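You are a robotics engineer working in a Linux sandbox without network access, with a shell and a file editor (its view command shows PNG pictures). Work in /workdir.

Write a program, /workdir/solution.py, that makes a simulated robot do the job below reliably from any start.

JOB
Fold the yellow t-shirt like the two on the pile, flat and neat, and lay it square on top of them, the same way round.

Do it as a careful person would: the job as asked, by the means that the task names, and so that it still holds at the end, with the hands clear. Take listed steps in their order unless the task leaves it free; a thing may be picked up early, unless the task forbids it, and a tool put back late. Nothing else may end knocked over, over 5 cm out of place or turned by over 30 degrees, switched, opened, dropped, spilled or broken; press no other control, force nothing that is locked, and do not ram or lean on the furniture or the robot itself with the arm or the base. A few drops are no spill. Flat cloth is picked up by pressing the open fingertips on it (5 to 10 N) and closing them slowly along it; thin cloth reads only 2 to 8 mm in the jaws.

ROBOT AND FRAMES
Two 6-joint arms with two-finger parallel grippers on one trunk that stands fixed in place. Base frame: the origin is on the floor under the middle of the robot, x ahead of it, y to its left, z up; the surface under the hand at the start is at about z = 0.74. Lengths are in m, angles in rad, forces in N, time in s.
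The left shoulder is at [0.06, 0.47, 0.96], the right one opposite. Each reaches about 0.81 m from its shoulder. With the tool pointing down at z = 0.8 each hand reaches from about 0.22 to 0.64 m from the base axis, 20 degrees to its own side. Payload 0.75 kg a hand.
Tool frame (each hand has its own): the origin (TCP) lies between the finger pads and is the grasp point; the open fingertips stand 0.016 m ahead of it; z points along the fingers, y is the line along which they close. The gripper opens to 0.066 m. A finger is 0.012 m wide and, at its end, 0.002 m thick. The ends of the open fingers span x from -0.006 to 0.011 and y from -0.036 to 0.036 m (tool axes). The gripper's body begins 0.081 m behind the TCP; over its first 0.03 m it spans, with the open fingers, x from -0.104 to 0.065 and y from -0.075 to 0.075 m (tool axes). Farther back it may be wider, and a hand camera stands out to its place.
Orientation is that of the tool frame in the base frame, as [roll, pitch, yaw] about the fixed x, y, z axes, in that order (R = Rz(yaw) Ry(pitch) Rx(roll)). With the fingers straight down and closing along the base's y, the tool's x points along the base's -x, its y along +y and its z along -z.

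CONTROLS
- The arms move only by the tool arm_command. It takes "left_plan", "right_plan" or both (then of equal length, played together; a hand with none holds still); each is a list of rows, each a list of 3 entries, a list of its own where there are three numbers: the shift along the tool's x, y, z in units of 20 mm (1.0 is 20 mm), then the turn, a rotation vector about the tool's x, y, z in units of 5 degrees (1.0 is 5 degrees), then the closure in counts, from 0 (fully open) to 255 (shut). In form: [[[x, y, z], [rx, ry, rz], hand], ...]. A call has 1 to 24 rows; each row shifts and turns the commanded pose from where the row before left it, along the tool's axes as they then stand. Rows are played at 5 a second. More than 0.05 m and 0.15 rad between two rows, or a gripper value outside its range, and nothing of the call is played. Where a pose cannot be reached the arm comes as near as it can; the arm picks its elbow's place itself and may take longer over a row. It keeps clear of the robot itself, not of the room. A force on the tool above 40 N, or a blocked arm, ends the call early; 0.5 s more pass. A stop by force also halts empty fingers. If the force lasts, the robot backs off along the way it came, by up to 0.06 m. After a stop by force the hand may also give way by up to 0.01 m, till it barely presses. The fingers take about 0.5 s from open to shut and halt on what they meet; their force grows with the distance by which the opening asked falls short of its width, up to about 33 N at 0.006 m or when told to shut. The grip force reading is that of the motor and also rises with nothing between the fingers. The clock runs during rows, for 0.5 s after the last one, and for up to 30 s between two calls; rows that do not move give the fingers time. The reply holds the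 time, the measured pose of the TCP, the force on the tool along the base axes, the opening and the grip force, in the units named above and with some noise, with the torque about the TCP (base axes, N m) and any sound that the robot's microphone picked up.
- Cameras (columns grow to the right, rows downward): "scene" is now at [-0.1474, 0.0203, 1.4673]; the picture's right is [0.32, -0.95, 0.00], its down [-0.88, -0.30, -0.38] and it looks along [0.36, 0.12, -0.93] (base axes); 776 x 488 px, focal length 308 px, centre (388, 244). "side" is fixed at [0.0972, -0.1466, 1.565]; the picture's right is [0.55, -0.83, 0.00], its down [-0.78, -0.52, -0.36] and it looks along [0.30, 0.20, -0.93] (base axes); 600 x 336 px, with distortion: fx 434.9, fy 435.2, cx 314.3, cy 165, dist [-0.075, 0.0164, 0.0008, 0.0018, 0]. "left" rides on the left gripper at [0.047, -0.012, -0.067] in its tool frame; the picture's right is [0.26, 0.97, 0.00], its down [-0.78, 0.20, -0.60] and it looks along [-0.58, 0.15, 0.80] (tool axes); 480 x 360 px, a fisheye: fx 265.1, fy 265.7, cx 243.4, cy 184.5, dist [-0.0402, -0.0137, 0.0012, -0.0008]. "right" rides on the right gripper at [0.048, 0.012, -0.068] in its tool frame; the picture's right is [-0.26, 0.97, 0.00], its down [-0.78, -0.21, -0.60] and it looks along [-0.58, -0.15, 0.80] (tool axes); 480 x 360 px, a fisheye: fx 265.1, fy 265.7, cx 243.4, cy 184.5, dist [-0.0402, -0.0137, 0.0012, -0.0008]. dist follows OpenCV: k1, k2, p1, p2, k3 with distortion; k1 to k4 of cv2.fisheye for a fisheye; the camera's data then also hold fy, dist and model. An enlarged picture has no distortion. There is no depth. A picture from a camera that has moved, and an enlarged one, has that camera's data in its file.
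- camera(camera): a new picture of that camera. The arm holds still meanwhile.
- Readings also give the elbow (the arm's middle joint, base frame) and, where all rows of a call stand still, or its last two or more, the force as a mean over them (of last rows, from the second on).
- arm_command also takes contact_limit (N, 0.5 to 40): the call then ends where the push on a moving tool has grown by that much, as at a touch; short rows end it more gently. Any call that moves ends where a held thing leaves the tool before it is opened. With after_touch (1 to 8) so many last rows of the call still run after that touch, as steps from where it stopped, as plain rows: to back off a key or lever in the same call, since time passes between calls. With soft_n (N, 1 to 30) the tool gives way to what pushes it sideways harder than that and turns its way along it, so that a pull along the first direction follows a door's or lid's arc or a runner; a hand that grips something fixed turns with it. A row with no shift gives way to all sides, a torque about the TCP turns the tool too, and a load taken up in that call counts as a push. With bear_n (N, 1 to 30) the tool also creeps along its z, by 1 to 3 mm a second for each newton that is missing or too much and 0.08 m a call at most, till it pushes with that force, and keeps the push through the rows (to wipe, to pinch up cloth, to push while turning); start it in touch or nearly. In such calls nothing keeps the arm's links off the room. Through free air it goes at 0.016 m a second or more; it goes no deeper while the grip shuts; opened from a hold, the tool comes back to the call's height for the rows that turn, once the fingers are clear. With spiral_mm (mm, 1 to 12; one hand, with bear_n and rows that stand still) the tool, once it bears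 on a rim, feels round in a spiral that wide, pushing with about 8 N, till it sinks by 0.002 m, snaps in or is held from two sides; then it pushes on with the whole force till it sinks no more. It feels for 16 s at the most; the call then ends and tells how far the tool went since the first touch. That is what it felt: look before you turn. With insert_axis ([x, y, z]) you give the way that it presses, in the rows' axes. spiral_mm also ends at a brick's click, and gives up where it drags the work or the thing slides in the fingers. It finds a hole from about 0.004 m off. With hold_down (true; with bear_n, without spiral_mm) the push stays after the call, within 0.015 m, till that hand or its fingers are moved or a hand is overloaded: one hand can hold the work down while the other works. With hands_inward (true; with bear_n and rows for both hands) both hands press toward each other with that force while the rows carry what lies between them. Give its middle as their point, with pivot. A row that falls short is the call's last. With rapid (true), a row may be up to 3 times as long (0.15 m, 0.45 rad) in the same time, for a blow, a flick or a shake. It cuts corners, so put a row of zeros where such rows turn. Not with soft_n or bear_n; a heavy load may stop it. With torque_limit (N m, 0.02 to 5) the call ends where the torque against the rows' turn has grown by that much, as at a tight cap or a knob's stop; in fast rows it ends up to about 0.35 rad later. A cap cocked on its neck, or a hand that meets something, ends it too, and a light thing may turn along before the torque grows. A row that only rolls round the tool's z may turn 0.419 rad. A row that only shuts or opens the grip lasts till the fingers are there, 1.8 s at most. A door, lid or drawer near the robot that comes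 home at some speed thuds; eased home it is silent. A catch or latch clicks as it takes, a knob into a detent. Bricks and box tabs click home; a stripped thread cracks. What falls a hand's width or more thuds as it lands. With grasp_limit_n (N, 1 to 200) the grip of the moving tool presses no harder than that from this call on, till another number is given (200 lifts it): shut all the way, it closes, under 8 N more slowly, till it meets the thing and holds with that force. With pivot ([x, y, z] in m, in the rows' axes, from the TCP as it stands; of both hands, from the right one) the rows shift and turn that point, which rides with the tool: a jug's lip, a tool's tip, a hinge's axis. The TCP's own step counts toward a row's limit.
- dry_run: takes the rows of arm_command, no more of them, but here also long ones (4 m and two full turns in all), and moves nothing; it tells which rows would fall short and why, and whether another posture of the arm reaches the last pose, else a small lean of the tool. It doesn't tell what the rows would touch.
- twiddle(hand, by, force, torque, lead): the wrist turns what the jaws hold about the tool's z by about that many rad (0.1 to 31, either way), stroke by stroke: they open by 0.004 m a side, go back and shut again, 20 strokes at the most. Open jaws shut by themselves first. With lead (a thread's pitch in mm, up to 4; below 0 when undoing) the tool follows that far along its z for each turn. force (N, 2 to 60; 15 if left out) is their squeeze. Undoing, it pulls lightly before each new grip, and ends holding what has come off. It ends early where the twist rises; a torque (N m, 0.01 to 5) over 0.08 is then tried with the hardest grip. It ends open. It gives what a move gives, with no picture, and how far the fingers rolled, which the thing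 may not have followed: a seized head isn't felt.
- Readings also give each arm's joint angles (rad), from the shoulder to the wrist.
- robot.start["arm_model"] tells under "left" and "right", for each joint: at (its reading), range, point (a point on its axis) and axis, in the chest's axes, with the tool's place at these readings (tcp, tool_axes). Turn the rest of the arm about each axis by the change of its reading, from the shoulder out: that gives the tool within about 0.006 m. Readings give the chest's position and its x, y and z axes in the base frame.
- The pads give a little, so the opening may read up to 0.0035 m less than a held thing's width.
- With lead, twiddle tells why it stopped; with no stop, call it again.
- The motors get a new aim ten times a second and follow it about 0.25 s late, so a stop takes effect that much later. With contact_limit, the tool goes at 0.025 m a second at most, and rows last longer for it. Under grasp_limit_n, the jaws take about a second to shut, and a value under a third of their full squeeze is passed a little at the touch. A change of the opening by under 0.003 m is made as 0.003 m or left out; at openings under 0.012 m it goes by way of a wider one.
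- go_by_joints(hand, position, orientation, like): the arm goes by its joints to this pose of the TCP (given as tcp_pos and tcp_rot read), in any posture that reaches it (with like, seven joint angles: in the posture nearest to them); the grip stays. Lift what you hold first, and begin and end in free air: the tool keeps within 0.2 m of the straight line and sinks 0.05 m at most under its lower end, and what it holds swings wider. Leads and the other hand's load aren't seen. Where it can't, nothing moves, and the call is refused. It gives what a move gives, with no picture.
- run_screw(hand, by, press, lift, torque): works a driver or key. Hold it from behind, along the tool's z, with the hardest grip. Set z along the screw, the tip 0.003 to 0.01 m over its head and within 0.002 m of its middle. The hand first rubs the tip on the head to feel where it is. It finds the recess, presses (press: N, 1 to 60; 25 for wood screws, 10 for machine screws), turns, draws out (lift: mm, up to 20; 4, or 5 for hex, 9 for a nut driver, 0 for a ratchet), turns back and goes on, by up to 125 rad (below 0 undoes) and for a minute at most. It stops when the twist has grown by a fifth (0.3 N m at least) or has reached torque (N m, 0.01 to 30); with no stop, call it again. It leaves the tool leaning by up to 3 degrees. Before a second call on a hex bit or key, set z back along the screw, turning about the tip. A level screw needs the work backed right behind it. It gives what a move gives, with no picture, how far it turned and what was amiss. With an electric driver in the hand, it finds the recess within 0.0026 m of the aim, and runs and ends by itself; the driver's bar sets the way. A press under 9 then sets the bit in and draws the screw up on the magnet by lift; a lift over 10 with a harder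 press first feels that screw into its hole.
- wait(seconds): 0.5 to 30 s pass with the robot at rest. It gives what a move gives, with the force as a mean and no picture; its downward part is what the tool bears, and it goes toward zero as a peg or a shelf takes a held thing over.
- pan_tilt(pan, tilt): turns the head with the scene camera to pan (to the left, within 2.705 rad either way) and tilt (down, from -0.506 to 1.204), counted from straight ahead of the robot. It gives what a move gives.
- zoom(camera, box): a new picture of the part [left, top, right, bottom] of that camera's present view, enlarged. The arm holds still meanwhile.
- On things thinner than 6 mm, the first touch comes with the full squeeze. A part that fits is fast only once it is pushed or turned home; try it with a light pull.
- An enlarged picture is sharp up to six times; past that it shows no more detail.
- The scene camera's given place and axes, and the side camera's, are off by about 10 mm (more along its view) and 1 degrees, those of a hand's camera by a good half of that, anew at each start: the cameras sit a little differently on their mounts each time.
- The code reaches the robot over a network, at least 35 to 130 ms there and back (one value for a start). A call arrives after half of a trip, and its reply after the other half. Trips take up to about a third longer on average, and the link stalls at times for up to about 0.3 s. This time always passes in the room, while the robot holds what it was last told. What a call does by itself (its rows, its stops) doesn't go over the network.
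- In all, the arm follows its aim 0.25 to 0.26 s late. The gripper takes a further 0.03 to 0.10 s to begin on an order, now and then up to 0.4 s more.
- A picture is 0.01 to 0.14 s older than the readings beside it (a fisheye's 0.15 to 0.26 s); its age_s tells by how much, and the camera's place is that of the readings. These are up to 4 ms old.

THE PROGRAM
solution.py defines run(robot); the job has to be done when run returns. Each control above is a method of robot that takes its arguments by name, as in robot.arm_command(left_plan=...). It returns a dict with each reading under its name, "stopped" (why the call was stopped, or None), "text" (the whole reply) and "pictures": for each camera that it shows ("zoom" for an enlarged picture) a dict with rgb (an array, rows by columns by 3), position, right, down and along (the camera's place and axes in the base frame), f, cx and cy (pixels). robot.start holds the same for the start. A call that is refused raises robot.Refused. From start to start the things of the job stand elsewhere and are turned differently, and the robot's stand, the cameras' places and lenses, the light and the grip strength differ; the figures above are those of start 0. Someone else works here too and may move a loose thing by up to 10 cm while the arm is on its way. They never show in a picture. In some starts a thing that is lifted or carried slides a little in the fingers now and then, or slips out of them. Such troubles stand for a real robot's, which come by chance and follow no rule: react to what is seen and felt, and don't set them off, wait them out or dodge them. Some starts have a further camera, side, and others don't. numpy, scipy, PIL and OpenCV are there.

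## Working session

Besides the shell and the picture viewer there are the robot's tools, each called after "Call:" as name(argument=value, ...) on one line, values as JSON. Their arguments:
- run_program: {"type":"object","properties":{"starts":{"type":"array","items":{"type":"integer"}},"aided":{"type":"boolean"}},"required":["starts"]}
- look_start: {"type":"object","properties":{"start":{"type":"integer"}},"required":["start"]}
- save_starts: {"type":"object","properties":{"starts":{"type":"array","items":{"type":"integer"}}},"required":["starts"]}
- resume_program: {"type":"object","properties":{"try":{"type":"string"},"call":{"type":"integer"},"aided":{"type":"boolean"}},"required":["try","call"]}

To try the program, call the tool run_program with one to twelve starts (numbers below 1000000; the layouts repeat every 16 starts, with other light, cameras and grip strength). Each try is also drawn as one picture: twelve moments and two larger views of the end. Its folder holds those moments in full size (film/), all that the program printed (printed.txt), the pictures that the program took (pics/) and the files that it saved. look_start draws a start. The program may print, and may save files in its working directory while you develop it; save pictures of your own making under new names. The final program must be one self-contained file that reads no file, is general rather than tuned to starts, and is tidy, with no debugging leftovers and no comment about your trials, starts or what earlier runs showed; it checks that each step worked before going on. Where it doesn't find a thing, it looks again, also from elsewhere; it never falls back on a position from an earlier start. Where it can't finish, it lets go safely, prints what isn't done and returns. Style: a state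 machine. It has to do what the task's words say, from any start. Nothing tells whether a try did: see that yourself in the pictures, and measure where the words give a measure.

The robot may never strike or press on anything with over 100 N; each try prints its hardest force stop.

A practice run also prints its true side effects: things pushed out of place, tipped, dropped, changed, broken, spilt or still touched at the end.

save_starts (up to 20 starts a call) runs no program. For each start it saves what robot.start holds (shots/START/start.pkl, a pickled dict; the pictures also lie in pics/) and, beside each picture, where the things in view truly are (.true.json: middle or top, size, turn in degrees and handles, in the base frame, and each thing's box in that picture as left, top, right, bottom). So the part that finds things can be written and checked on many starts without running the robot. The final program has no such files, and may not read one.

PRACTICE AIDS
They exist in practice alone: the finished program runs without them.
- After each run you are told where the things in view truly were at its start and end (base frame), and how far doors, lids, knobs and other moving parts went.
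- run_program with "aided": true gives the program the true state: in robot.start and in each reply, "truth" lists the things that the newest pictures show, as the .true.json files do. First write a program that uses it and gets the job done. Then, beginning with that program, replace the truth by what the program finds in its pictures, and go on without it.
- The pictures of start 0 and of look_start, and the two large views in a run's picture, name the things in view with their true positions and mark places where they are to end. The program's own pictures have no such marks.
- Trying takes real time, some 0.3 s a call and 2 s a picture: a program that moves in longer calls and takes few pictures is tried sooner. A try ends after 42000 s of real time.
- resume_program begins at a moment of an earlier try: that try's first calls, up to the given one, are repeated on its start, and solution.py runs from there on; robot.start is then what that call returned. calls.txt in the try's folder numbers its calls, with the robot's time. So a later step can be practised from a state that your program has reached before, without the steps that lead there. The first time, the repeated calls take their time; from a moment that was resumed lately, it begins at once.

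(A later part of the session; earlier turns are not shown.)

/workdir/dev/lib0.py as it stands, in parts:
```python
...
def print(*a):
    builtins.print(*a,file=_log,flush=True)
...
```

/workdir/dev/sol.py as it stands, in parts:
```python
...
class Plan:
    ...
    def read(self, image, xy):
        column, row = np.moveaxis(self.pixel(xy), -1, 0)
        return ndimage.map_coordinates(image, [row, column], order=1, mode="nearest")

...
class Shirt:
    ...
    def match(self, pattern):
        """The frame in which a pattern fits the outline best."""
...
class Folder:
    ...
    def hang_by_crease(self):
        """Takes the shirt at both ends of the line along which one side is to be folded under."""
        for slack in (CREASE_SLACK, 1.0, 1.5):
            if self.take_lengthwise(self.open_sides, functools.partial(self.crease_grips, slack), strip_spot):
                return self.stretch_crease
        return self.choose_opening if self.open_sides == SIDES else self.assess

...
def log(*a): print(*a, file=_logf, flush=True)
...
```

```bash
cd /workdir; cat dev/src/d_shirt.py dev/src/e_plan.py
```

```text
# ---------------------------------------------------------------- the shirt

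# Its pattern, in a Frame whose origin lies between the collar's tips.
HALF_WIDTH, LENGTH, ARMPIT = 0.145, 0.385, 0.16
COLLAR_TIP = 0.047
SHOULDER_END = np.array([0.115, 0.04])
SLEEVE_END = np.array([0.2, 0.13])
UPPER_HALF = np.array([[0.0, 0.004], [COLLAR_TIP, -0.002], [0.06, 0.011], [0.14, 0.048], [0.22, 0.097], [0.182, 0.166]])
SLEEVE_AXIS = 0.5
CREASE, HALF_LENGTH = 0.078, 0.195              # where the long creases start at the shoulders, and the cross fold
HEM_GRIP = 0.12
PRINT_OFFSET = -0.004                           # the u of the print's middle
SIDES = (1, -1)

Match = namedtuple("Match", "frame score")


def pattern_of(halves):
    """Points along the outline with their outward normals, from each side's lines of corners.

    The lines are given as for the side with positive u, and run from the collar toward the hem.
    """
    points, normals = [], []
    for side, lines in halves.items():
        for line in lines:
            for start, end in zip(line, line[1:]):
                way = np.subtract(end, start)
                count = max(round(np.linalg.norm(way) / 0.008), 1)
                points += [(start + way * (i + 0.5) / count) * [side, 1] for i in range(count)]
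                normals += [-left_of(unit(way)) * [side, 1]] * count
    return np.array(points), np.array(normals)


HEM_PATTERN = pattern_of({side: [[(HALF_WIDTH, LENGTH - 0.12), (HALF_WIDTH, LENGTH), (0.0, LENGTH)]] for side in SIDES})
UPPER_PATTERN = pattern_of({side: [UPPER_HALF] for side in SIDES})


def find_print(plan, outline):
    """The blue of the print on the shirt's chest: blue patches that lie within the yellow outline's hull."""
    hull = plan.fill(cv2.convexHull(outline.astype(np.float32))[:, 0])
    inner = cv2.erode(hull.astype(np.uint8), disc(0.006 / plan.cell))
    labels, count = ndimage.label(blue_mask(plan))
    shares = ndimage.mean(inner, labels, np.arange(1, count + 1)) if count else []
    return np.isin(labels, np.flatnonzero(np.asarray(shares) > 0.5) + 1).astype(np.uint8)


def from_line(values):
    """How far evenly spaced values lie from the straight line that most of them follow."""
    slope, offset = siegelslopes(values)
    return values - offset - slope * np.arange(len(values))


class Shirt:
    """The yellow shirt as one picture shows it."""

    def __init__(self, plan):
        self.plan = plan
        yellow = yellow_mask(plan)
        outline = plan.world(largest_contour(yellow))
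        if area_of(outline) < 0.005:
            raise NotFound("the yellow shirt is not in view")
        motif = find_print(plan, outline)
        self.shows_print = motif.sum() * plan.cell ** 2 > 1e-4
        self.print_centre = plan.xy[motif > 0].mean(0) if self.shows_print else np.zeros(2)
        near = cv2.dilate(motif, disc(0.02 / plan.cell))
        outline = plan.world(largest_contour(
            yellow | near & cv2.morphologyEx(yellow | motif, cv2.MORPH_CLOSE, disc(0.02 / plan.cell))))
        self.area = area_of(outline)
        self.mask = plan.fill(outline)
        self.outline = resampled(outline)
        self.centre = plan.xy[self.mask].mean(0)
        self.distance = plan.cell * (ndimage.distance_transform_edt(~self.mask)
                                     - ndimage.distance_transform_edt(self.mask))

    def _fit(self, pattern, poses, slack):
        """For each pose of a pattern, the share of its points that lie on an edge facing their way."""
        v = np.stack([np.cos(poses[:, 2]), np.sin(poses[:, 2])], -1)[:, None]
        u = v[..., ::-1] * [-1, 1]
        points = poses[:, None, :2] + pattern[0][:, :1] * u + pattern[0][:, 1:] * v
        normals = pattern[1][:, :1] * u + pattern[1][:, 1:] * v
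        outer, inner = (self.plan.read(self.distance, points + normals * step) for step in (0.003, -0.003))
        misfit = np.hypot((outer + inner) / 2, 2 * np.minimum(outer - inner - 0.003, 0))
        return np.exp(-(misfit / slack) ** 2).mean(1)

    def match(self, pattern):
        """The frame in which a pattern fits the outline best."""
        middle = pattern[0].mean(0)
        pattern = (pattern[0] - middle, pattern[1])
        normals = outward_normals(self.outline, 8)[::2]
        poses = []
        for point, normal in zip(pattern[0][::3], pattern[1][::3]):
            angles = np.arctan2(normals[:, 1], normals[:, 0]) - angle_of(normal[::-1])
            v = heading(angles).T
            poses.append(np.column_stack([self.outline[::2] - point[0] * v[:, ::-1] * [-1, 1] - point[1] * v, angles]))
        poses = np.vstack(poses)
        steps = np.stack(np.meshgrid(*[np.arange(-2, 3)] * 3), -1).reshape(-1, 3)
        matches = []
        for pose in poses[np.argsort(-self._fit(pattern, poses, 0.012))[:12]]:
            for size in (0.004, 0.002, 0.0007):
                tried = pose + steps * [size, size, 8 * size]
                shares = self._fit(pattern, tried, 0.008)
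                pose = tried[shares.argmax()]
            frame = Frame(pose[:2], heading(pose[2]))
            matches.append(Match(Frame(frame.world(-middle), frame.v), shares.max()))
        return max(matches, key=lambda match: match.score)

    def collar(self, axis):
        """The frame between the collar's two tips, near the top of another frame's axis, and how far they stand out."""
        points = axis.local(self.outline)
        bulge = ((self.outline - (np.roll(self.outline, 6, 0) + np.roll(self.outline, -6, 0)) / 2)
                 * outward_normals(self.outline, 6)).sum(1)
        near = np.flatnonzero((points[:, 1] < points[np.abs(points[:, 0]) < 0.07, 1].min() + 0.03) & (np.abs(points[:, 0]) < 0.1))
        first, second = (a.ravel() for a in np.meshgrid(near, near))
        apart, middle = points[second] - points[first], (points[first] + points[second]) / 2
        fits = (np.abs(apart[:, 0] - 2 * COLLAR_TIP) < 0.017) & (np.abs(apart[:, 1]) < 0.022) & (np.abs(middle[:, 0]) < 0.04)
        scores = fits * np.sqrt(np.maximum(bulge[first], 0) * np.maximum(bulge[second], 0))
        return Match(Frame(axis.world(middle[scores.argmax()]), axis.v), scores.max())

    def side_edge(self, frame, side, low, high):
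        """How far out the outline lies on one side, at stations along the shirt."""
        u, v = frame.local(self.outline).T
        return np.array([np.max(side * u[np.abs(v - station) < 0.005], initial=-1.0)
                         for station in np.arange(low, high + 1e-6, 0.01)])

    def end_edge(self, frame, end, u):
        """Where the outline crosses the line u, at the collar's end (-1) or the hem's (1)."""
        across, v = frame.local(self.outline).T
        return end * np.max(end * v[np.abs(across - u) < 0.003], initial=-1.0)

    def far_ends(self):
        """The two points of a heap that lie farthest apart, the nearer first, each with the way it sticks out.

        On the side away from the camera the outline is that of raised cloth, which truly lies nearer.
        """
        camera = self.plan.view.position
        slant = (self.outline - camera[:2]) / (camera[2] - TABLE_Z)
        facing = (outward_normals(self.outline, 8) * slant).sum(1) / np.linalg.norm(slant, axis=1)
        points = self.outline - slant * (0.028 * np.maximum(facing, 0) ** 1.5)[:, None]
        gaps = np.linalg.norm(points[:, None] - points, axis=-1)
        ends = sorted(np.unravel_index(gaps.argmax(), gaps.shape), key=lambda i: points[i, 0])
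        return [(points[i], self.way_out(self.outline[i])) for i in ends]

    def way_out(self, end):
        """The way in which the cloth sticks out at a point of its outline."""
        cloth = self.plan.xy[self.mask]
        return unit(end - cloth[np.linalg.norm(cloth - end, axis=1) < 0.04].mean(0))

    def sleeve_end(self, frame, side):
        """The middle of what lies farthest out along one sleeve."""
        points = frame.local(self.outline)
        extent = points @ [side * np.cos(SLEEVE_AXIS), np.sin(SLEEVE_AXIS)] - (points[:, 1] > ARMPIT + 0.05)
        return self.tip_by(extent - 3 * np.maximum(HALF_WIDTH + 0.01 - side * points[:, 0], 0))

    def tip_by(self, extent):
        """The middle of the piece of the outline whose points have the greatest extent."""
        near = np.linalg.norm(self.outline - self.outline[extent.argmax()], axis=1) < 0.07
        return self.outline[near & (extent > extent.max() - 0.008)].mean(0)

    def widest_points(self, frame):
        """Where the shirt reaches out farthest to each side."""
        return [self.tip_by(side * frame.local(self.outline)[:, 0]) for side in SIDES]

    def sleeve_ends(self, hem):
        """The ends of both sleeves, found by the hem's frame or else by the pattern of the shirt's top; or none."""
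        if hem:
            ends = self.widest_points(hem)
            return ends if np.abs(hem.local(ends)[:, 0]).min() > HALF_WIDTH + 0.021 else []
        frame, score = self.match(UPPER_PATTERN)
        log(f"   upper {score:.2f}")  #D
        return [self.sleeve_end(frame, side) for side in SIDES] if score > 0.6 and self.area > 0.05 else []

    def limb_ends(self):
        """The ends of two narrow parts that stick far out of a heap; or none."""
        extent = self.plan.read(self.plan.cell * ndimage.distance_transform_edt(self.distance > -0.048), self.outline)
        other = extent * (np.linalg.norm(self.outline - self.tip_by(extent), axis=1) > 0.2)
        return [self.tip_by(extent), self.tip_by(other)] if other.max() > 0.09 and self.area > 0.04 else []

    def neighbouring_corners(self, choose):
        """Of a shirt laid down from a diagonal: the corner that hung lowest, and one end chosen by its distance."""
        ends = [end for end, _ in self.far_ends()]
        right, left = sorted(ends, key=lambda end: end[1])
        aside = (self.outline - right) @ left_of(unit(left - right))
        corner = self.tip_by(aside)
        return [corner, choose(ends, key=lambda end: np.linalg.norm(end - corner))] if aside.max() > 0.07 else []

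    def has_moved(self, plan):
        """Whether a newer picture, with the hands in it, shows yellow cloth where there was none."""
        lit = plan.rgb[..., 1] > 0.45 * np.median(self.plan.rgb[self.mask, 1])
        seen = plan.xy[(yellow_mask(plan) > 0) & lit]
        return (self.plan.read(self.distance, seen) > 0.008).sum() * plan.cell ** 2 > 0.0006
# ---------------------------------------------------------------- planning

# The hands' way as (v, height) when they lay the shirt open: its body goes down away from the robot,
# then they draw back, which turns the collar out from under it.
LAY_OPEN = [(-0.3, 0.31), (-0.23, 0.25), (0.05, 0.125), (0.03, 0.085), (-0.035, 0.02)]
# Their way as (u, height) when they hold a crease: out to the other crease, and back over what is laid.
TUCK = [(0.06, 0.33), (0.055, 0.295), (-0.094, 0.157), (-0.064, 0.117), (0.01, 0.05), (0.038, 0.032), (0.055, 0.02)]
TUCK_TURN = 4                                   # the first waypoint after the other crease has formed
TUCK_EXTRA = np.array([0.01, -0.002])           # how much more cloth lies between the creases at the collar and the hem
# Their way as (u, height) when they hold a strip's edge and lay its other side open.
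UNFOLD = [(-0.2, 0.34), (-0.22, 0.3), (0.04, 0.045)]
# Their way as (v, height) over the pile's middle when they hold the strip by its fold.
STACK = [(-0.115, 0.228), (-0.115, 0.193), (-0.113, 0.168), (-0.088, 0.145), (0.042, 0.05), (0.067, 0.028)]
STACK_TOUCH = 2                                 # the first waypoint at which the shirt touches the pile
RIDGE = 0.072                                   # the v of the ridge that these grips leave
CREASE_SPAN, CREASE_MIDDLE = 0.325, 0.208       # distance and middle (v) of the two grips on a crease
CREASE_SLACK, FOLD_SLACK = 0.5, 0.3

# The fingers come down width apart along across, with their middle lead beyond the point meet on
# which they shut. The hand may turn by slack from that; roll lowers the finger on the across side.
# Where they then hold less than least, they try again one step farther into the cloth.
Grip = namedtuple("Grip", "meet across width lead slack roll step least pitch", defaults=(ANY_CLOTH, 0.3))
Posture = namedtuple("Posture", "cost place rot")


def edge_grip(edge, out, depth):
    """One finger stays on the cloth while the other sweeps the edge up against it."""
    width = depth + 0.018
    return Grip(edge - out * depth, out, width, width / 2, 0.9, 0.1, -0.005 * out)


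def end_grip(end, out, depth):
    """The fingers come down on both sides of something that sticks out, leaning away from the folds behind it."""
    return Grip(end - out * depth, left_of(out), 0.03 + depth, 0.006, 0.9, 0.0, -0.007 * out, pitch=0.55)


def crease_grip(middle, across, inward, slack):
    """Both fingers come down on the cloth and gather a ridge of its front and back."""
    return Grip(middle, across, 0.042, 0.006, slack, 0.0, 0.002 * inward, TWO_LAYERS)


def loose_grip(middle, along, inward):
    """Both fingers come down on the cloth and gather it, whichever way suits the hand."""
    return Grip(middle, along, 0.042, 0.0, 1.3, 0.0, 0.003 * inward)


def fold_grip(middle, along, inward):
    """Both fingers come down on the strip and gather a ridge across it, with the side that is tucked under."""
    return Grip(middle, along, 0.058, 0.006, FOLD_SLACK, 0.0, 0.004 * inward, FOUR_LAYERS)


def postures_for(hand, grip, pile):
    """The postures in which a hand can make a grip, best first."""
    turn, flip, pitch = (a.ravel() for a in np.meshgrid(
        np.linspace(-grip.slack, grip.slack, 9), [-1, 1], np.arange(0.1, STEEPEST_PITCH + 0.01, 0.1)))
    across = angle_of(grip.across) + turn
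    yaw = across + flip * np.pi / 2
    rot = Rotation.from_euler("ZYX", np.column_stack([yaw, np.pi - pitch, -flip * grip.roll]))
    place = grip.meet + grip.lead * heading(across).T
    tip = np.column_stack([place, np.full(len(place), TABLE_Z + grip.width / 2 * np.sin(grip.roll))])
    margin = np.minimum(reach_margin(hand, tip, rot), reach_margin(hand, at(grip.meet, 0.0), rot))
    fingers = [[0, side * grip.width / 2, z] for side in SIDES for z in (0, -0.02)]
    hull = tip[:, None] + np.vstack([HAND_HULL, fingers]) @ rot.as_matrix().transpose(0, 2, 1)
    in_pile = np.minimum(depth_in(pile.corners(0.018), hull), TABLE_Z + PILE_HEIGHT + 0.012 - hull[..., 2])
    away = np.abs(wrap(yaw - azimuth(hand, grip.meet)))
    cost = (turn / grip.slack) ** 2 + 2 * (pitch - grip.pitch) ** 2 + 0.3 * away + 40 * np.maximum(0.02 - margin, 0)
    cost += 150 * np.maximum(in_pile.max(1), 0)
    clear = (in_pile.max(1) < 0.004) & (depth_in_deck(hull) < 0)
    clear &= hull[:, :len(HAND_HULL), 2].min(1) > TABLE_Z + 0.008
    usable = np.flatnonzero((margin > 0.002) & clear & (away < 1.6))
    return [Posture(cost[i], place[i], rot[int(i)]) for i in usable[np.argsort(cost[usable])]]


def cost_of(postures):
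    return sum(posture.cost for posture in postures)


def choose_postures(grips, pile):
    """The best postures for a grip by each hand that keep the arms apart; none where there are none."""
    options = [postures_for(hand, grip, pile) for hand, grip in grips.items()]
    for room, choice in itertools.product((0.064, 0.055), sorted(itertools.product(*options), key=cost_of)):
        poses = {hand: (at(posture.place, 0.0), posture.rot) for hand, posture in zip(grips, choice)}
        if len(poses) == 1 or hands_gap(*poses.values()) > 0.012 and forearms_gap(poses) > room:
            return dict(zip(grips, choice))
    return {}


def sides_for(along):
    """For each hand, the side of a frame with this direction that lies toward it."""
    return dict(zip(HANDS, SIDES if along[0] > 0 else SIDES[::-1]))


class Spots:
    """Ways in which a frame could lie on the table, to be rated together."""

    def __init__(self, table, pile, origins, turns):
        self.table, self.pile, self.origin = table, pile, np.atleast_2d(origins)
        self.v = heading(np.atleast_1d(turns)).T
        self.sides = sides_for(self.v.mean(0))
        self.pile_shift = np.zeros(2)
        self.cost = 0.06 * np.abs(wrap(np.atleast_1d(turns), np.pi))

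    @classmethod
    def everywhere(cls, table, pile, direction):
        turns = direction + np.radians(np.arange(-50, 51, 5))
        x, y, turn = (a.ravel() for a in np.meshgrid(np.arange(0.2, 0.75, 0.01), np.arange(-0.3, 0.4, 0.01), turns))
        return cls(table, pile, np.column_stack([x, y]), turn)

    def world(self, u, v):
        return self.origin + u * self.v[:, ::-1] * [-1, 1] + v * self.v

    def want(self, margin, enough, weight=1.0):
        """A margin costs a little under enough, and much under zero."""
        self.cost += weight * (np.maximum(enough - margin, 0) + 10 * np.maximum(-margin, 0))

    def on_table(self, u, v, inside=0.0, weight=1.0):
        self.want(depth_in(self.table, self.world(u, v)) - inside, 0.02, weight)

    def off_pile(self, points):
        corners = self.pile.corners(0.015)
        corners = cv2.convexHull(np.float32(np.vstack([corners, corners + self.pile_shift])))[:, 0]
        self.want(-np.max([depth_in(corners, self.world(u, v)) for u, v in points], 0), 0.02, 2.0)

    def before_deck(self, u, v, room):
        self.want(self.world(u, v)[:, 0] - DECK_X - room, 0.02)

    def in_reach(self, hands, points, weight=1.0):
        """One of the hands is to reach all the points, each given as (u, v, height)."""
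        margins = [[best_margin(hand, self.world(u, v), height) for u, v, height in points] for hand in hands]
        self.want(np.min(margins, 1).max(0) - 0.005, 0.04, weight)

    def pinch_margin(self, hand, u, v, turns, slack):
        """The reach to spare for a pinch in which the fingers point within slack of one of these turns from v."""
        way = self.world(u, v) - SHOULDER[hand][:2]
        margins = []
        for turn, pitch in itertools.product(turns, (0.5, STEEPEST_PITCH)):
            yaw = angle_of(self.v.T) + turn
            yaw += np.clip(wrap(angle_of(way.T) - yaw), -slack, slack)
            wrist = way + WRIST[2] * np.sin(pitch) * heading(yaw).T
            height = TABLE_Z - WRIST[2] * np.cos(pitch) - SHOULDER[hand][2]
            margins.append(wrist_range(height) - np.linalg.norm(wrist, axis=1))
        return np.max(margins, 0) - 0.005

    def best(self):
        index = self.cost.argmin()
        return Frame(self.origin[index], self.v[index])


def laying_margin(frame):
    """The reach that the hands have to spare when they lay the shirt on a pile with this frame."""
    return min(best_margin(hand, frame.world([side * 0.06, v]), PILE_HEIGHT + height) - 0.004
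               for hand, side in sides_for(frame.v).items() for v, height in STACK)


def fetching_shift(table, pile):
    """The shortest slide along the pile's cross axis that brings it well within the reach of both hands."""
    if laying_margin(pile.frame) > 0.004:
        return np.zeros(2)
    for enough, way in itertools.product((0.03, 0.01, 0.0, -0.01, -0.02), sorted(np.arange(-0.3, 0.3, 0.005), key=abs)):
        shift = way * pile.frame.u
        on_table = depth_in(table, pile.corners() + shift).min() > -0.02
        if on_table and laying_margin(Frame(pile.frame.origin + shift, pile.frame.v)) > enough:
            return shift
    raise GiveUp("the pile cannot be slid to where both hands reach it, so the shirt is not on it")


def strip_spot(table, pile, side, collar_hand, hem_hand):
    """Where the shirt is to lie with its sides tucked under, its collar away from the robot."""
    spots = Spots.everywhere(table, pile, np.pi)
    spots.pile_shift = fetching_shift(table, pile)
    for edge in SIDES:
        spots.on_table(edge * (CREASE + 0.02), 0.0, 0.005)
        spots.on_table(edge * CREASE, LENGTH, -0.01)
        spots.off_pile([(edge * (CREASE + 0.04), v) for v in np.linspace(0.0, LENGTH, 8)])
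        spots.before_deck(edge * CREASE, LENGTH, 0.065)
    for hand, end in ((collar_hand, -1), (hem_hand, 1)):
        v = CREASE_MIDDLE + end * (CREASE_SPAN / 2 + 0.015)
        spots.in_reach([hand], [(side * u, v, height) for u, height in TUCK])
    for hand, edge in spots.sides.items():
        spots.want(spots.pinch_margin(hand, edge * 0.06, HALF_LENGTH, [-edge * np.pi / 2], FOLD_SLACK), 0.03)
        spots.off_pile([(edge * (CREASE + 0.06), HALF_LENGTH)])
    return spots.best(), spots.cost.min()


def unfolding_spot(table, pile, side, collar_hand, hem_hand):
    """Where a strip is to lie when it is laid down from one edge, so that its other side lies open."""
    spots = Spots.everywhere(table, pile, np.pi)
    for u, v in ((CREASE, 0.0), (CREASE, LENGTH - 0.02), (-HALF_WIDTH, 0.04), (-HALF_WIDTH, LENGTH - 0.02)):
        spots.on_table(side * u, v)
    spots.off_pile([(-side * SLEEVE_END[0], SLEEVE_END[1])]
                   + [(side * u, v) for u in (CREASE + 0.03, -HALF_WIDTH) for v in np.linspace(0.0, LENGTH, 8)])
    spots.before_deck(-side * CREASE, LENGTH, 0.115)
    for hand, end in ((collar_hand, -1), (hem_hand, 1)):
        v = CREASE_MIDDLE + end * CREASE_SPAN / 2
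        spots.in_reach([hand], [(side * u, v, height) for u, height in UNFOLD], 0.5)
        spots.want(spots.pinch_margin(hand, -side * CREASE, v, [np.pi], CREASE_SLACK) - 0.01, 0.05, 0.7)
    return spots.best(), spots.cost.min()


def hem_spot(table, pile):
    """Where the shirt is to lie, its collar away from the robot, when it is laid down from its hem."""
    spots = Spots.everywhere(table, pile, np.pi)
    for hand, side in spots.sides.items():
        spots.on_table(side * SHOULDER_END[0], SHOULDER_END[1], 0.01)
        spots.on_table(side * HALF_WIDTH, LENGTH, 0.015)
        spots.off_pile([(side * SLEEVE_END[0], SLEEVE_END[1])]
                       + [(side * u, v) for u in (0.05, HALF_WIDTH) for v in np.linspace(0.05, LENGTH, 7)])
        spots.before_deck(side * CREASE, 0.0, 0.06)
        spots.before_deck(side * HALF_WIDTH, LENGTH, 0.07)
        spots.in_reach([hand], [(side * HEM_GRIP, 0.0, 0.39), (side * HEM_GRIP, LENGTH - 0.025, 0.015)])
    return spots.best()


def opening_spot(table, pile, span):
    """Where two hands, span apart, are to end when they lay the shirt away from the robot.

    From there they are to reach one of its creases, the hand on the pile's side at the hem.
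    """
    spots = Spots.everywhere(table, pile, 0.0)
    pile_side = np.sign(pile.frame.origin[1])
    spots.cost += np.abs(spots.origin - [0.53, -0.1 * pile_side]) @ [0.3, 0.1]
    for hand, side in spots.sides.items():
        spots.on_table(side * span / 2, 0.0, -0.015)
        spots.on_table(side * HALF_WIDTH, -0.24, 0.0, 0.3)
        spots.off_pile([(side * (span / 2 + 0.04), 0.0)]
                       + [(side * u, v) for u in (0.05, HALF_WIDTH) for v in np.linspace(-0.26, 0.03, 6)])
        spots.before_deck(side * HALF_WIDTH, -0.29, 0.02)
        spots.in_reach([hand], [(side * span / 2, 0.0, 0.02), (side * span / 2, -0.31, 0.3)])
    margins = [[spots.pinch_margin(hand, crease * CREASE, -0.17 if side == pile_side else 0.07, [0.0], CREASE_SLACK)
                for hand, side in spots.sides.items()] for crease in SIDES]
    spots.want(np.min(margins, 1).max(0) - 0.01, 0.05, 0.7)
    return spots.best()
```

```bash
cd /workdir; python3 - <<'E'
import cv2,numpy as np,glob
fs=sorted(glob.glob('runs/074_start190/v0[3-9]*.jpg'))
ims=[cv2.resize(cv2.imread(f),(560,560)) for f in fs]
for f,i in zip(fs,ims): cv2.putText(i,f.split('/')[-1],(5,20),0,.6,(255,0,0),2)
while len(ims)%3: ims.append(ims[0]*0)
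cv2.imwrite('tmp/a.jpg',np.vstack([np.hstack(ims[i:i+3]) for i in range(0,len(ims),3)]))
print(fs)
E
grep -h "collar .* at" runs/07*/log.txt runs/069*/log.txt runs/064*/log.txt | awk '{print $0}' | head -60
```

```text
['runs/074_start190/v03_assess.jpg', 'runs/074_start190/v04_drop_crease.jpg', 'runs/074_start190/v05_hang.jpg', 'runs/074_start190/v06_assess.jpg', 'runs/074_start190/v07_drop_crease.jpg', 'runs/074_start190/v08_hang.jpg', 'runs/074_start190/v09_assess.jpg']
   collar 0.0090 at [0.011 0.11 ] [-1.     0.025]
   collar 0.0011 at [0.015 0.151] [-0.99  -0.143]
   collar 0.0090 at [0.028 0.01 ] [-0.996 -0.09 ]
   collar 0.0109 at [0.012 0.08 ] [-1.     0.016]
   collar 0.0100 at [0.019 0.077] [-0.997 -0.079]
   collar 0.0089 at [0.012 0.127] [-1.    0.01]
   collar 0.0085 at [0.007 0.121] [-1.     0.018]
   collar 0.0078 at [0.008 0.139] [-0.999 -0.053]
   collar 0.0091 at [0.022 0.139] [-0.992 -0.126]
   collar 0.0090 at [0.015 0.091] [-1.    0.01]
   collar 0.0089 at [0.028 0.07 ] [-0.979 -0.203]
   collar 0.0092 at [0.007 0.058] [-0.998 -0.064]
   collar 0.0093 at [0.01  0.058] [-1.     0.009]
   collar 0.0108 at [0.006 0.103] [-1.    -0.026]
   collar 0.0099 at [0.01  0.073] [-1.    0.01]
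   collar 0.0086 at [0.007 0.074] [-1.     0.025]
   collar 0.0087 at [0.002 0.074] [-1.     0.026]
   collar 0.0094 at [0.01  0.087] [-0.999  0.052]
   collar 0.0108 at [0.019 0.073] [-0.981 -0.192]
   collar 0.0096 at [0.008 0.073] [-0.997 -0.083]
   collar 0.0094 at [-0.011  0.066] [-1.     0.006]
   collar 0.0091 at [-0.009  0.066] [-1.  0.]
   collar 0.0092 at [-0.009  0.066] [-1.     0.004]
   collar 0.0090 at [-0.009  0.067] [-1. -0.]
   collar 0.0091 at [-0.01   0.066] [-1.     0.001]
   collar 0.0091 at [-0.01   0.066] [-1.     0.002]
   collar 0.0087 at [-0.009  0.067] [-1.     0.002]
   collar 0.0091 at [-0.01   0.066] [-1.     0.003]
   collar 0.0096 at [0.004 0.09 ] [-0.999 -0.042]
   collar 0.0103 at [0.007 0.055] [-1.     0.025]
   collar 0.0093 at [0.004 0.064] [-1.     0.022]
   collar 0.0099 at [0.008 0.081] [-1.    0.01]
   collar 0.0120 at [0.018 0.036] [-0.992 -0.126]
   collar 0.0101 at [0.009 0.069] [-1.     0.026]
   collar 0.0095 at [0.016 0.098] [-1.  0.]
   collar 0.0108 at [0.005 0.081] [-1.    -0.015]
   collar 0.0094 at [0.009 0.071] [-1.   -0.01]
   collar 0.0102 at [0.007 0.065] [-1.   -0.01]
   collar 0.0096 at [0.006 0.072] [-0.999  0.039]
   collar 0.0087 at [0.007 0.058] [-0.997 -0.076]
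   collar 0.0119 at [0.006 0.077] [-1.    -0.015]
   collar 0.0094 at [0.02  0.093] [-1.   -0.01]
   collar 0.0091 at [0.009 0.09 ] [-1.     0.016]
   collar 0.0098 at [0.014 0.084] [-0.998 -0.061]
   collar 0.0093 at [0.022 0.098] [-1.     0.006]
   collar 0.0097 at [0.018 0.112] [-0.992 -0.129]
```

View /workdir/tmp/a.jpg

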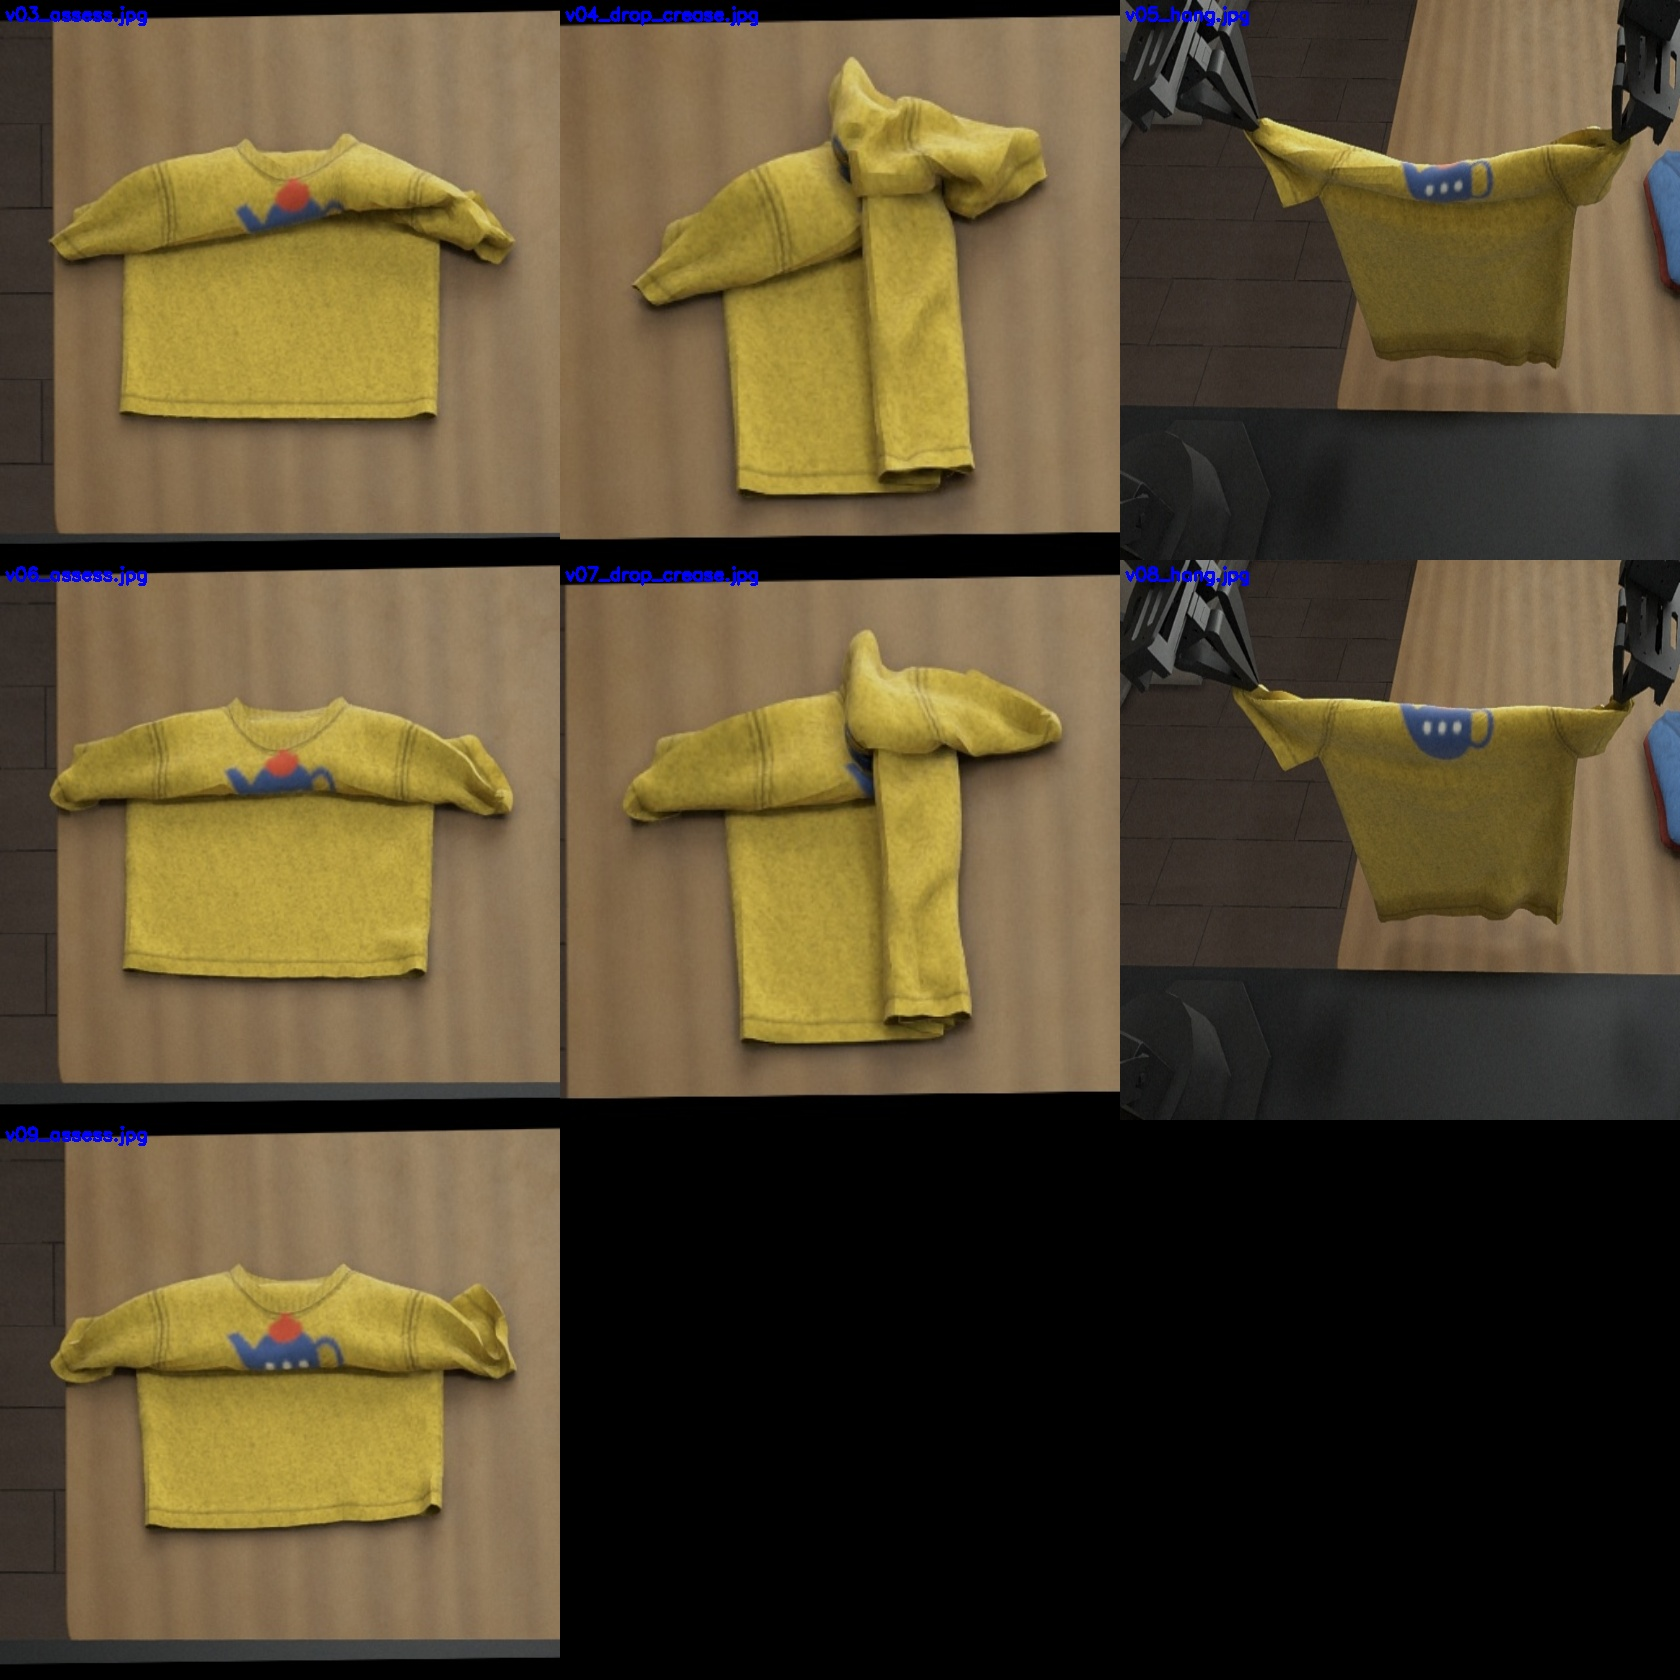

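```bash
cd /workdir; cat > dev/pleats.py <<'E'
import re,glob,sys
rows=[]
for f in sorted(glob.glob('/workdir/runs/0[4-9]*/log.txt')):
    t=open(f).read()
    if 'STATE survey call=0' not in t: continue
    for m in re.finditer(r'collar (0\.\d+) at \[\s*(\S+)\s+(\S+?)\s*\][^\n]*\nSTATE hang_by_crease(.*?)(?=STATE (?:take_strip|fetch_pile|hang_by_edge|assess|hang_by_ends)|\Z)',t,re.S):
        b=m.group(4)
        sp=re.search(r'span (\S+) asked (\S+)',b); w=re.search(r'strip \[(\S+) ',b); tp=re.search(r'taper (\S+)',b)
        o=re.findall(r'n=9 l:.*?o=(\S+) r:.*?o=(\S+)',b)
        nxt=re.match(r'STATE (\w+)',t[m.end():])
        rows.append((float(m.group(3)),f.split('/')[-2],'DROP' if 'drop_crease' in b else '',sp and round(float(sp.group(1)),3),w and w.group(1),tp and tp.group(1),o[:1],b.count('RETRY'),nxt and nxt.group(1)))
for r in sorted(rows): print(*r)
E
python3 dev/pleats.py
```

```text
Traceback (most recent call last):
  File "/workdir/dev/pleats.py", line 12, in <module>
    for r in sorted(rows): print(*r)
             ~~~~~~^^^^^^
TypeError: '<' not supported between instances of 'NoneType' and 'str'
```

```bash
cd /workdir; cut -c1-210 runs/074_start199/log.txt | sed -n '/STATE assess call=30/,/STATE flatten/p'; ls runs/074_start199/*.jpg
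```

```text
STATE assess call=30 t=37.0 real=819
  . t=39.5 real=826 n=10 l:[0.237 0.498 1.004] lag[-3 -2 -6] F[ 0  0 -5] o=32.0 r:[ 0.241 -0.498  1.007] lag[ 1  2 -3] F[ 2 -1 -2] o=32.0
   pile ends [29.755 32.711 37.436 34.481] [0.86  0.885 1.423 0.832]
   pile ends [28.716 33.617 39.068 34.167] [0.776 0.864 1.635 0.725]
   hem 0.97 area 0.092 print True frame [0.713 0.007] [-1.     0.026]
   collar 0.0087 at [0.002 0.074] [-1.     0.026]
STATE hang_by_crease call=34 t=39.5 real=831
   option 1 right 1.19 0.38 [0.63 0.02] [-0.966  0.259]
   option -1 left 0.98 0.01 [0.66 0.07] [-0.996  0.087]
   pinch left meet [0.583 0.087] place [0.583 0.081] cost 0.29 fingers [ 0.474 -0.072 -0.878] y [0.151 0.989 0.   ] right meet [0.352 0.095] place [0.353 0.089] cost 0.69 fingers [ 0.551  0.125 -0.825] y [-0.22
  . t=44.6 real=845 n=17 l:[0.579 0.081 0.786] lag[-3  1  1] F[-12  11   3] o=41.7 r:[0.356 0.082 0.78 ] lag[ 3 -7 -5] F[ -6 -16   4] o=42.1
  . t=45.9 real=870 n=3 l:[0.583 0.079 0.749] lag[-2 -2  2] F[-9  7  5] o=41.7 r:[0.357 0.088 0.745] lag[ 6 -6 -2] F[ -5 -17   6] o=42.1
  . t=46.6 real=902 n=1 l:[0.583 0.079 0.745] lag[-2 -1  3] F[-9  8  4] o=41.7 r:[0.358 0.09  0.745] lag[ 7 -4  3] F[ -4 -15   9] o=41.7
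  . t=47.4 real=935 n=1 l:[0.584 0.078 0.744] lag[-1 -2  6] F[-12  10   8] o=41.7 r:[0.359 0.092 0.744] lag[ 8 -3  6] F[ -6 -14  11] o=41.7
   roll left 0.3 T[0.23, 0.19, 0.1] right 0.5 T[-0.06, 0.11, -0.13]
   depth left 0.0110 0.0110
   depth right 0.0110 0.0110
  . t=49.8 real=1031 n=9 l:[0.581 0.086 0.754] lag[ -5   0 -16] F[ 13 -13  -7] o=3.9 r:[0.354 0.093 0.75 ] lag[  4  -7 -20] F[ 7 19 -8] o=2.3
   RETRY ['right']
  . t=52.2 real=1122 n=9 r:[0.355 0.091 0.745] lag[  4  -3 -11] F[ 6 18 -3] o=41.7
  . t=53.0 real=1152 n=1 r:[0.354 0.088 0.744] lag[  3  -6 -12] F[ 6 18 -5] o=41.7
  . t=54.1 real=1196 n=3 r:[0.355 0.09  0.745] lag[ 2 -4 -2] F[2 5 2] o=41.7
  . t=54.9 real=1223 n=1 r:[0.355 0.091 0.744] lag[ 2 -3  2] F[-5 -7  6] o=41.7
  . t=55.7 real=1253 n=1 r:[0.356 0.092 0.744] lag[ 3 -2  6] F[ -5 -12  10] o=41.7
   roll right -2.6 T[-0.23, 0.08, -0.2]
   depth right 0.0110 0.0110
  . t=58.1 real=1341 n=9 r:[0.356 0.092 0.75 ] lag[  4  -8 -20] F[ 7 20 -8] o=5.1
STATE stretch_crease call=46 t=58.1 real=1341
  . t=59.1 real=1372 n=2 l:[0.579 0.089 0.798] lag[ -7   3 -22] F[ 2 -1 -7] o=3.9 r:[0.356 0.09  0.795] lag[  4 -10 -25] F[ 0  3 -6] o=5.1
  . t=60.3 real=1411 n=3 l:[0.587 0.117 0.804] lag[ -4   1 -16] F[ 16 -14  -6] o=3.9 r:[0.325 0.133 0.816] lag[ 4 -7 -4] F[ -6 -22   1] o=5.1
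  . t=61.1 real=1433 n=1 l:[0.597 0.114 0.818] lag[-3 -1 -2] F[-12   9   1] o=3.9 r:[0.316 0.135 0.811] lag[ 4 -6 -9] F[2 7 0] o=5.1
  . t=61.9 real=1455 n=1 l:[0.606 0.114 0.819] lag[-3 -1 -1] F[-15  12   2] o=3.9 r:[0.308 0.134 0.804] lag[  4  -7 -16] F[ 5 21 -2] o=5.1
  . t=62.6 real=1477 n=1 l:[0.612 0.11  0.819] lag[-6 -4 -1] F[-16  11   0] o=3.9 r:[0.305 0.131 0.799] lag[ 10 -11 -21] F[ 8 27 -6] o=5.1
  . t=64.6 real=1533 n=7 l:[0.619 0.128 1.052] lag[ -1  -5 -18] F[ 15 -11   4] o=3.9 r:[0.307 0.159 1.049] lag[ 11  -4 -21] F[ 7 20  3] o=5.1
  . t=65.8 real=1565 n=3 l:[0.623 0.125 1.054] lag[ -4  -8 -16] F[ 17 -14   6] o=3.9 r:[0.306 0.157 1.047] lag[ 17  -5 -23] F[ 3 -4 -7] o=5.1
   span 0.3180282905024781 asked 0.339
STATE tuck_sides call=53 t=65.8 real=1565
  . t=70.7 real=1722 n=21 l:[0.616 0.129 0.745] lag[-11 -10 -15] F[ 16 -12  -5] o=3.9 r:[0.302 0.145 0.755] lag[ 14 -11  -5] F[ -4 -21   4] o=5.1
  . t=72.7 real=1781 n=7 l:[0.638 0.159 0.818] lag[ -5   1 -22] F[ 2 -1 -7] o=21.8 r:[0.278 0.172 0.813] lag[  1  -5 -27] F[ 5 20 -6] o=21.8
STATE check_strip call=55 t=72.7 real=1781
  . t=77.3 real=1796 n=20 l:[0.237 0.499 1.003] lag[-3 -1 -7] F[ 1  0 -4] o=32.0 r:[ 0.237 -0.499  1.008] lag[-3  1 -2] F[-4  3 -6] o=32.0
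   pile ends [29.477 32.523 37.414 34.367] [0.875 0.861 1.468 0.796]
   pile ends [28.833 33.925 39.203 34.111] [0.83  0.819 1.608 0.743]
   strip [0.174 0.367] [0.666 0.076] [-0.999  0.044] ends 0.013 0.378
   edge [86. 88. 88. 86. 85. 83. 82. 82. 79. 78.]
   edge [81. 86. 89. 88. 86. 85. 82. 82. 80. 75.]
   strip collar 0.008900437119978923 [-0.001  0.001] print [-0.016  0.094]
   bumps 0.002 off middle 0.012
   taper 0.024
STATE fetch_pile call=59 t=77.3 real=1801
  . t=81.0 real=1810 n=13 r:[ 0.411 -0.597  0.766] lag[2 0 6] F[ 2 -2  3] o=60.1
  . t=86.4 real=1842 n=24 r:[ 0.434 -0.265  0.751] lag[-1 -2  4] F[-7 -3  4] o=60.1
  . t=88.7 real=1849 n=9 r:[ 0.431 -0.313  0.938] lag[ 0  0 -2] F[10  2  0] o=60.1
STATE check_strip call=62 t=88.7 real=1849
  . t=90.7 real=1855 n=7 l:[0.236 0.499 1.005] lag[-4 -1 -5] F[ 1  1 -2] o=32.0 r:[ 0.24  -0.498  1.009] lag[ 0  2 -1] F[-1  1 -5] o=32.0
   pile ends [29.485 31.603 36.149 34.031] [0.867 0.849 1.554 0.729]
   pile ends [28.884 33.212 37.421 33.093] [0.805 0.864 1.6   0.731]
   strip [0.174 0.367] [0.666 0.078] [-0.999  0.035] ends 0.013 0.378
   edge [86. 89. 88. 86. 85. 83. 81. 80. 79. 76.]
   edge [80. 86. 89. 88. 87. 86. 83. 83. 80. 76.]
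   strip collar 0.008261147356043318 [0.001 0.001] print [-0.016  0.094]
   bumps 0.002 off middle 0.012
   taper 0.024
STATE take_strip call=66 t=90.7 real=1859
   pinch left meet [0.473 0.148] place [0.467 0.148] cost 0.46 fingers [-0.02  -0.564 -0.825] y [ 0.999 -0.035  0.   ] right meet [0.469 0.023] place [0.463 0.024] cost 0.28 fingers [ 0.017  0.479 -0.878] y [-0
  . t=95.0 real=1868 n=16 l:[0.464 0.151 0.79 ] lag[-3  3  5] F[-7  4  4] o=57.7 r:[0.464 0.018 0.784] lag[ 1 -5 -1] F[-10 -10   4] o=58.1
  . t=96.2 real=1891 n=3 l:[0.468 0.147 0.751] lag[-2  1  4] F[-8  4  4] o=57.7 r:[0.467 0.023 0.751] lag[ 4 -4  4] F[-12 -13   8] o=58.1
  . t=97.2 real=1919 n=1 l:[0.468 0.146 0.746] lag[-2  0  4] F[-8  4  4] o=57.7 r:[0.468 0.025 0.751] lag[ 5 -2  9] F[ -9 -10  10] o=58.1
  . t=98.0 real=1942 n=1 l:[0.469 0.146 0.744] lag[-1 -1  6] F[-6  3  5] o=57.7
   roll left 0.4 T[-0.02, 0.21, -0.3] right -0.3 T[-0.22, 0.36, 0.2]
   depth left 0.0110 0.0110
   depth right 0.0110 0.0110
  . t=100.9 real=2063 n=9 l:[0.47  0.145 0.762] lag[-6 -1 -8] F[11 -6 -6] o=6.2 r:[0.464 0.023 0.751] lag[ -4  -4 -19] F[ 7  9 -6] o=4.7
   RETRY ['right']
  . t=103.3 real=2162 n=9 r:[0.468 0.023 0.751] lag[ 6 -5 -5] F[14 12 -1] o=58.1
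  . t=104.1 real=2191 n=1 r:[0.468 0.022 0.752] lag[ 5 -5 -4] F[13 11  3] o=58.5
  . t=105.2 real=2232 n=3 r:[0.468 0.025 0.752] lag[ 5 -7  5] F[-11 -12   8] o=58.5
  . t=106.0 real=2258 n=1 r:[0.47  0.028 0.753] lag[ 7 -4 11] F[-10 -12  12] o=58.5
   roll right -3.9 T[-0.27, 0.41, 0.21]
   depth right 0.0110 0.0110
  . t=108.5 real=2338 n=9 r:[0.464 0.027 0.752] lag[ -4  -4 -18] F[10 11 -7] o=4.3
   RETRY ['right']
  . t=110.9 real=2405 n=9 r:[0.47  0.027 0.752] lag[ 7 -5 -4] F[14 12 -1] o=57.7
  . t=111.8 real=2426 n=1 r:[0.462 0.027 0.754] lag[-1 -4 -2] F[-15 -14   4] o=58.1
  . t=112.9 real=2455 n=3 r:[0.465 0.032 0.751] lag[ 2 -4  4] F[-13 -13   8] o=58.1
  . t=113.7 real=2475 n=1 r:[0.467 0.033 0.751] lag[ 4 -2  9] F[-12 -13  11] o=58.1
  . t=114.5 real=2495 n=1 r:[0.468 0.034 0.75 ] lag[ 5 -1 12] F[-12 -12  12] o=58.1
   roll right 2.3 T[-0.3, -0.1, 0.08]
   depth right 0.0110 0.0110
  . t=116.8 real=2577 n=9 r:[0.469 0.029 0.753] lag[  0  -6 -17] F[12 12 -6] o=4.7
   RETRY ['right']
  . t=119.2 real=2707 n=9 r:[0.467 0.033 0.751] lag[ 4 -2 -5] F[15 14  0] o=58.5
  . t=120.2 real=2756 n=2 r:[0.466 0.032 0.753] lag[ 3 -3 -3] F[12 12  2] o=58.1
  . t=121.4 real=2802 n=3 r:[0.468 0.036 0.753] lag[ 5 -4  6] F[-4 -6  8] o=58.1
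  . t=122.1 real=2816 n=1 r:[0.468 0.037 0.753] lag[ 5 -2 11] F[-10 -11  12] o=58.1
   roll right -6.6 T[-0.31, 0.43, 0.18]
   depth right 0.0110 0.0110
  . t=124.5 real=2888 n=9 r:[0.465 0.034 0.751] lag[ -4  -5 -19] F[ 6  8 -7] o=5.1
STATE lay_on_pile call=88 t=124.5 real=2888
  . t=126.7 real=2956 n=8 l:[0.466 0.146 0.999] lag[ -8  -7 -11] F[ 0 -5 -8] o=6.2 r:[0.462 0.02  0.992] lag[ -7   4 -18] F[ 1  4 -6] o=5.1
   pile ends [28.89  31.43  35.843 33.304] [0.909 0.794 1.496 0.8  ]
   pile ends [29.134 33.383 37.483 33.233] [0.824 0.849 1.577 0.75 ]
   pile again [-0. -0.]
  . t=129.4 real=3024 n=8 l:[ 0.504 -0.106  0.98 ] lag[-8 -5  7] F[ 2 -4  3] o=6.2 r:[ 0.524 -0.229  0.979] lag[-3  8  6] F[3 2 4] o=5.1
  . t=132.4 real=3111 n=11 l:[ 0.327 -0.125  0.804] lag[-3 -4 -4] F[ 4 -9 -7] o=6.2 r:[ 0.348 -0.256  0.812] lag[2 2 4] F[ 7  2 -5] o=5.1
  . t=134.3 real=3153 n=6 l:[ 0.325 -0.077  0.878] lag[-1  0 -9] F[ 4 -7 -6] o=30.4 r:[ 0.348 -0.303  0.887] lag[-3 -1 -1] F[-1  1 -6] o=30.0
STATE flatten call=98 t=134.3 real=3153
runs/074_start199/mont0.jpg
runs/074_start199/v00_assess.jpg
runs/074_start199/v01_hang.jpg
runs/074_start199/v02_assess.jpg
runs/074_start199/v03_check_strip.jpg
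runs/074_start199/v04_check_strip.jpg
runs/074_start199/v05_packet.jpg
runs/074_start199/v06_over.jpg
runs/074_start199/v07_laid.jpg
runs/074_start199/v08_flatten.jpg
runs/074_start199/v09_check_pile.jpg
runs/074_start199/v10_return_pile.jpg
```

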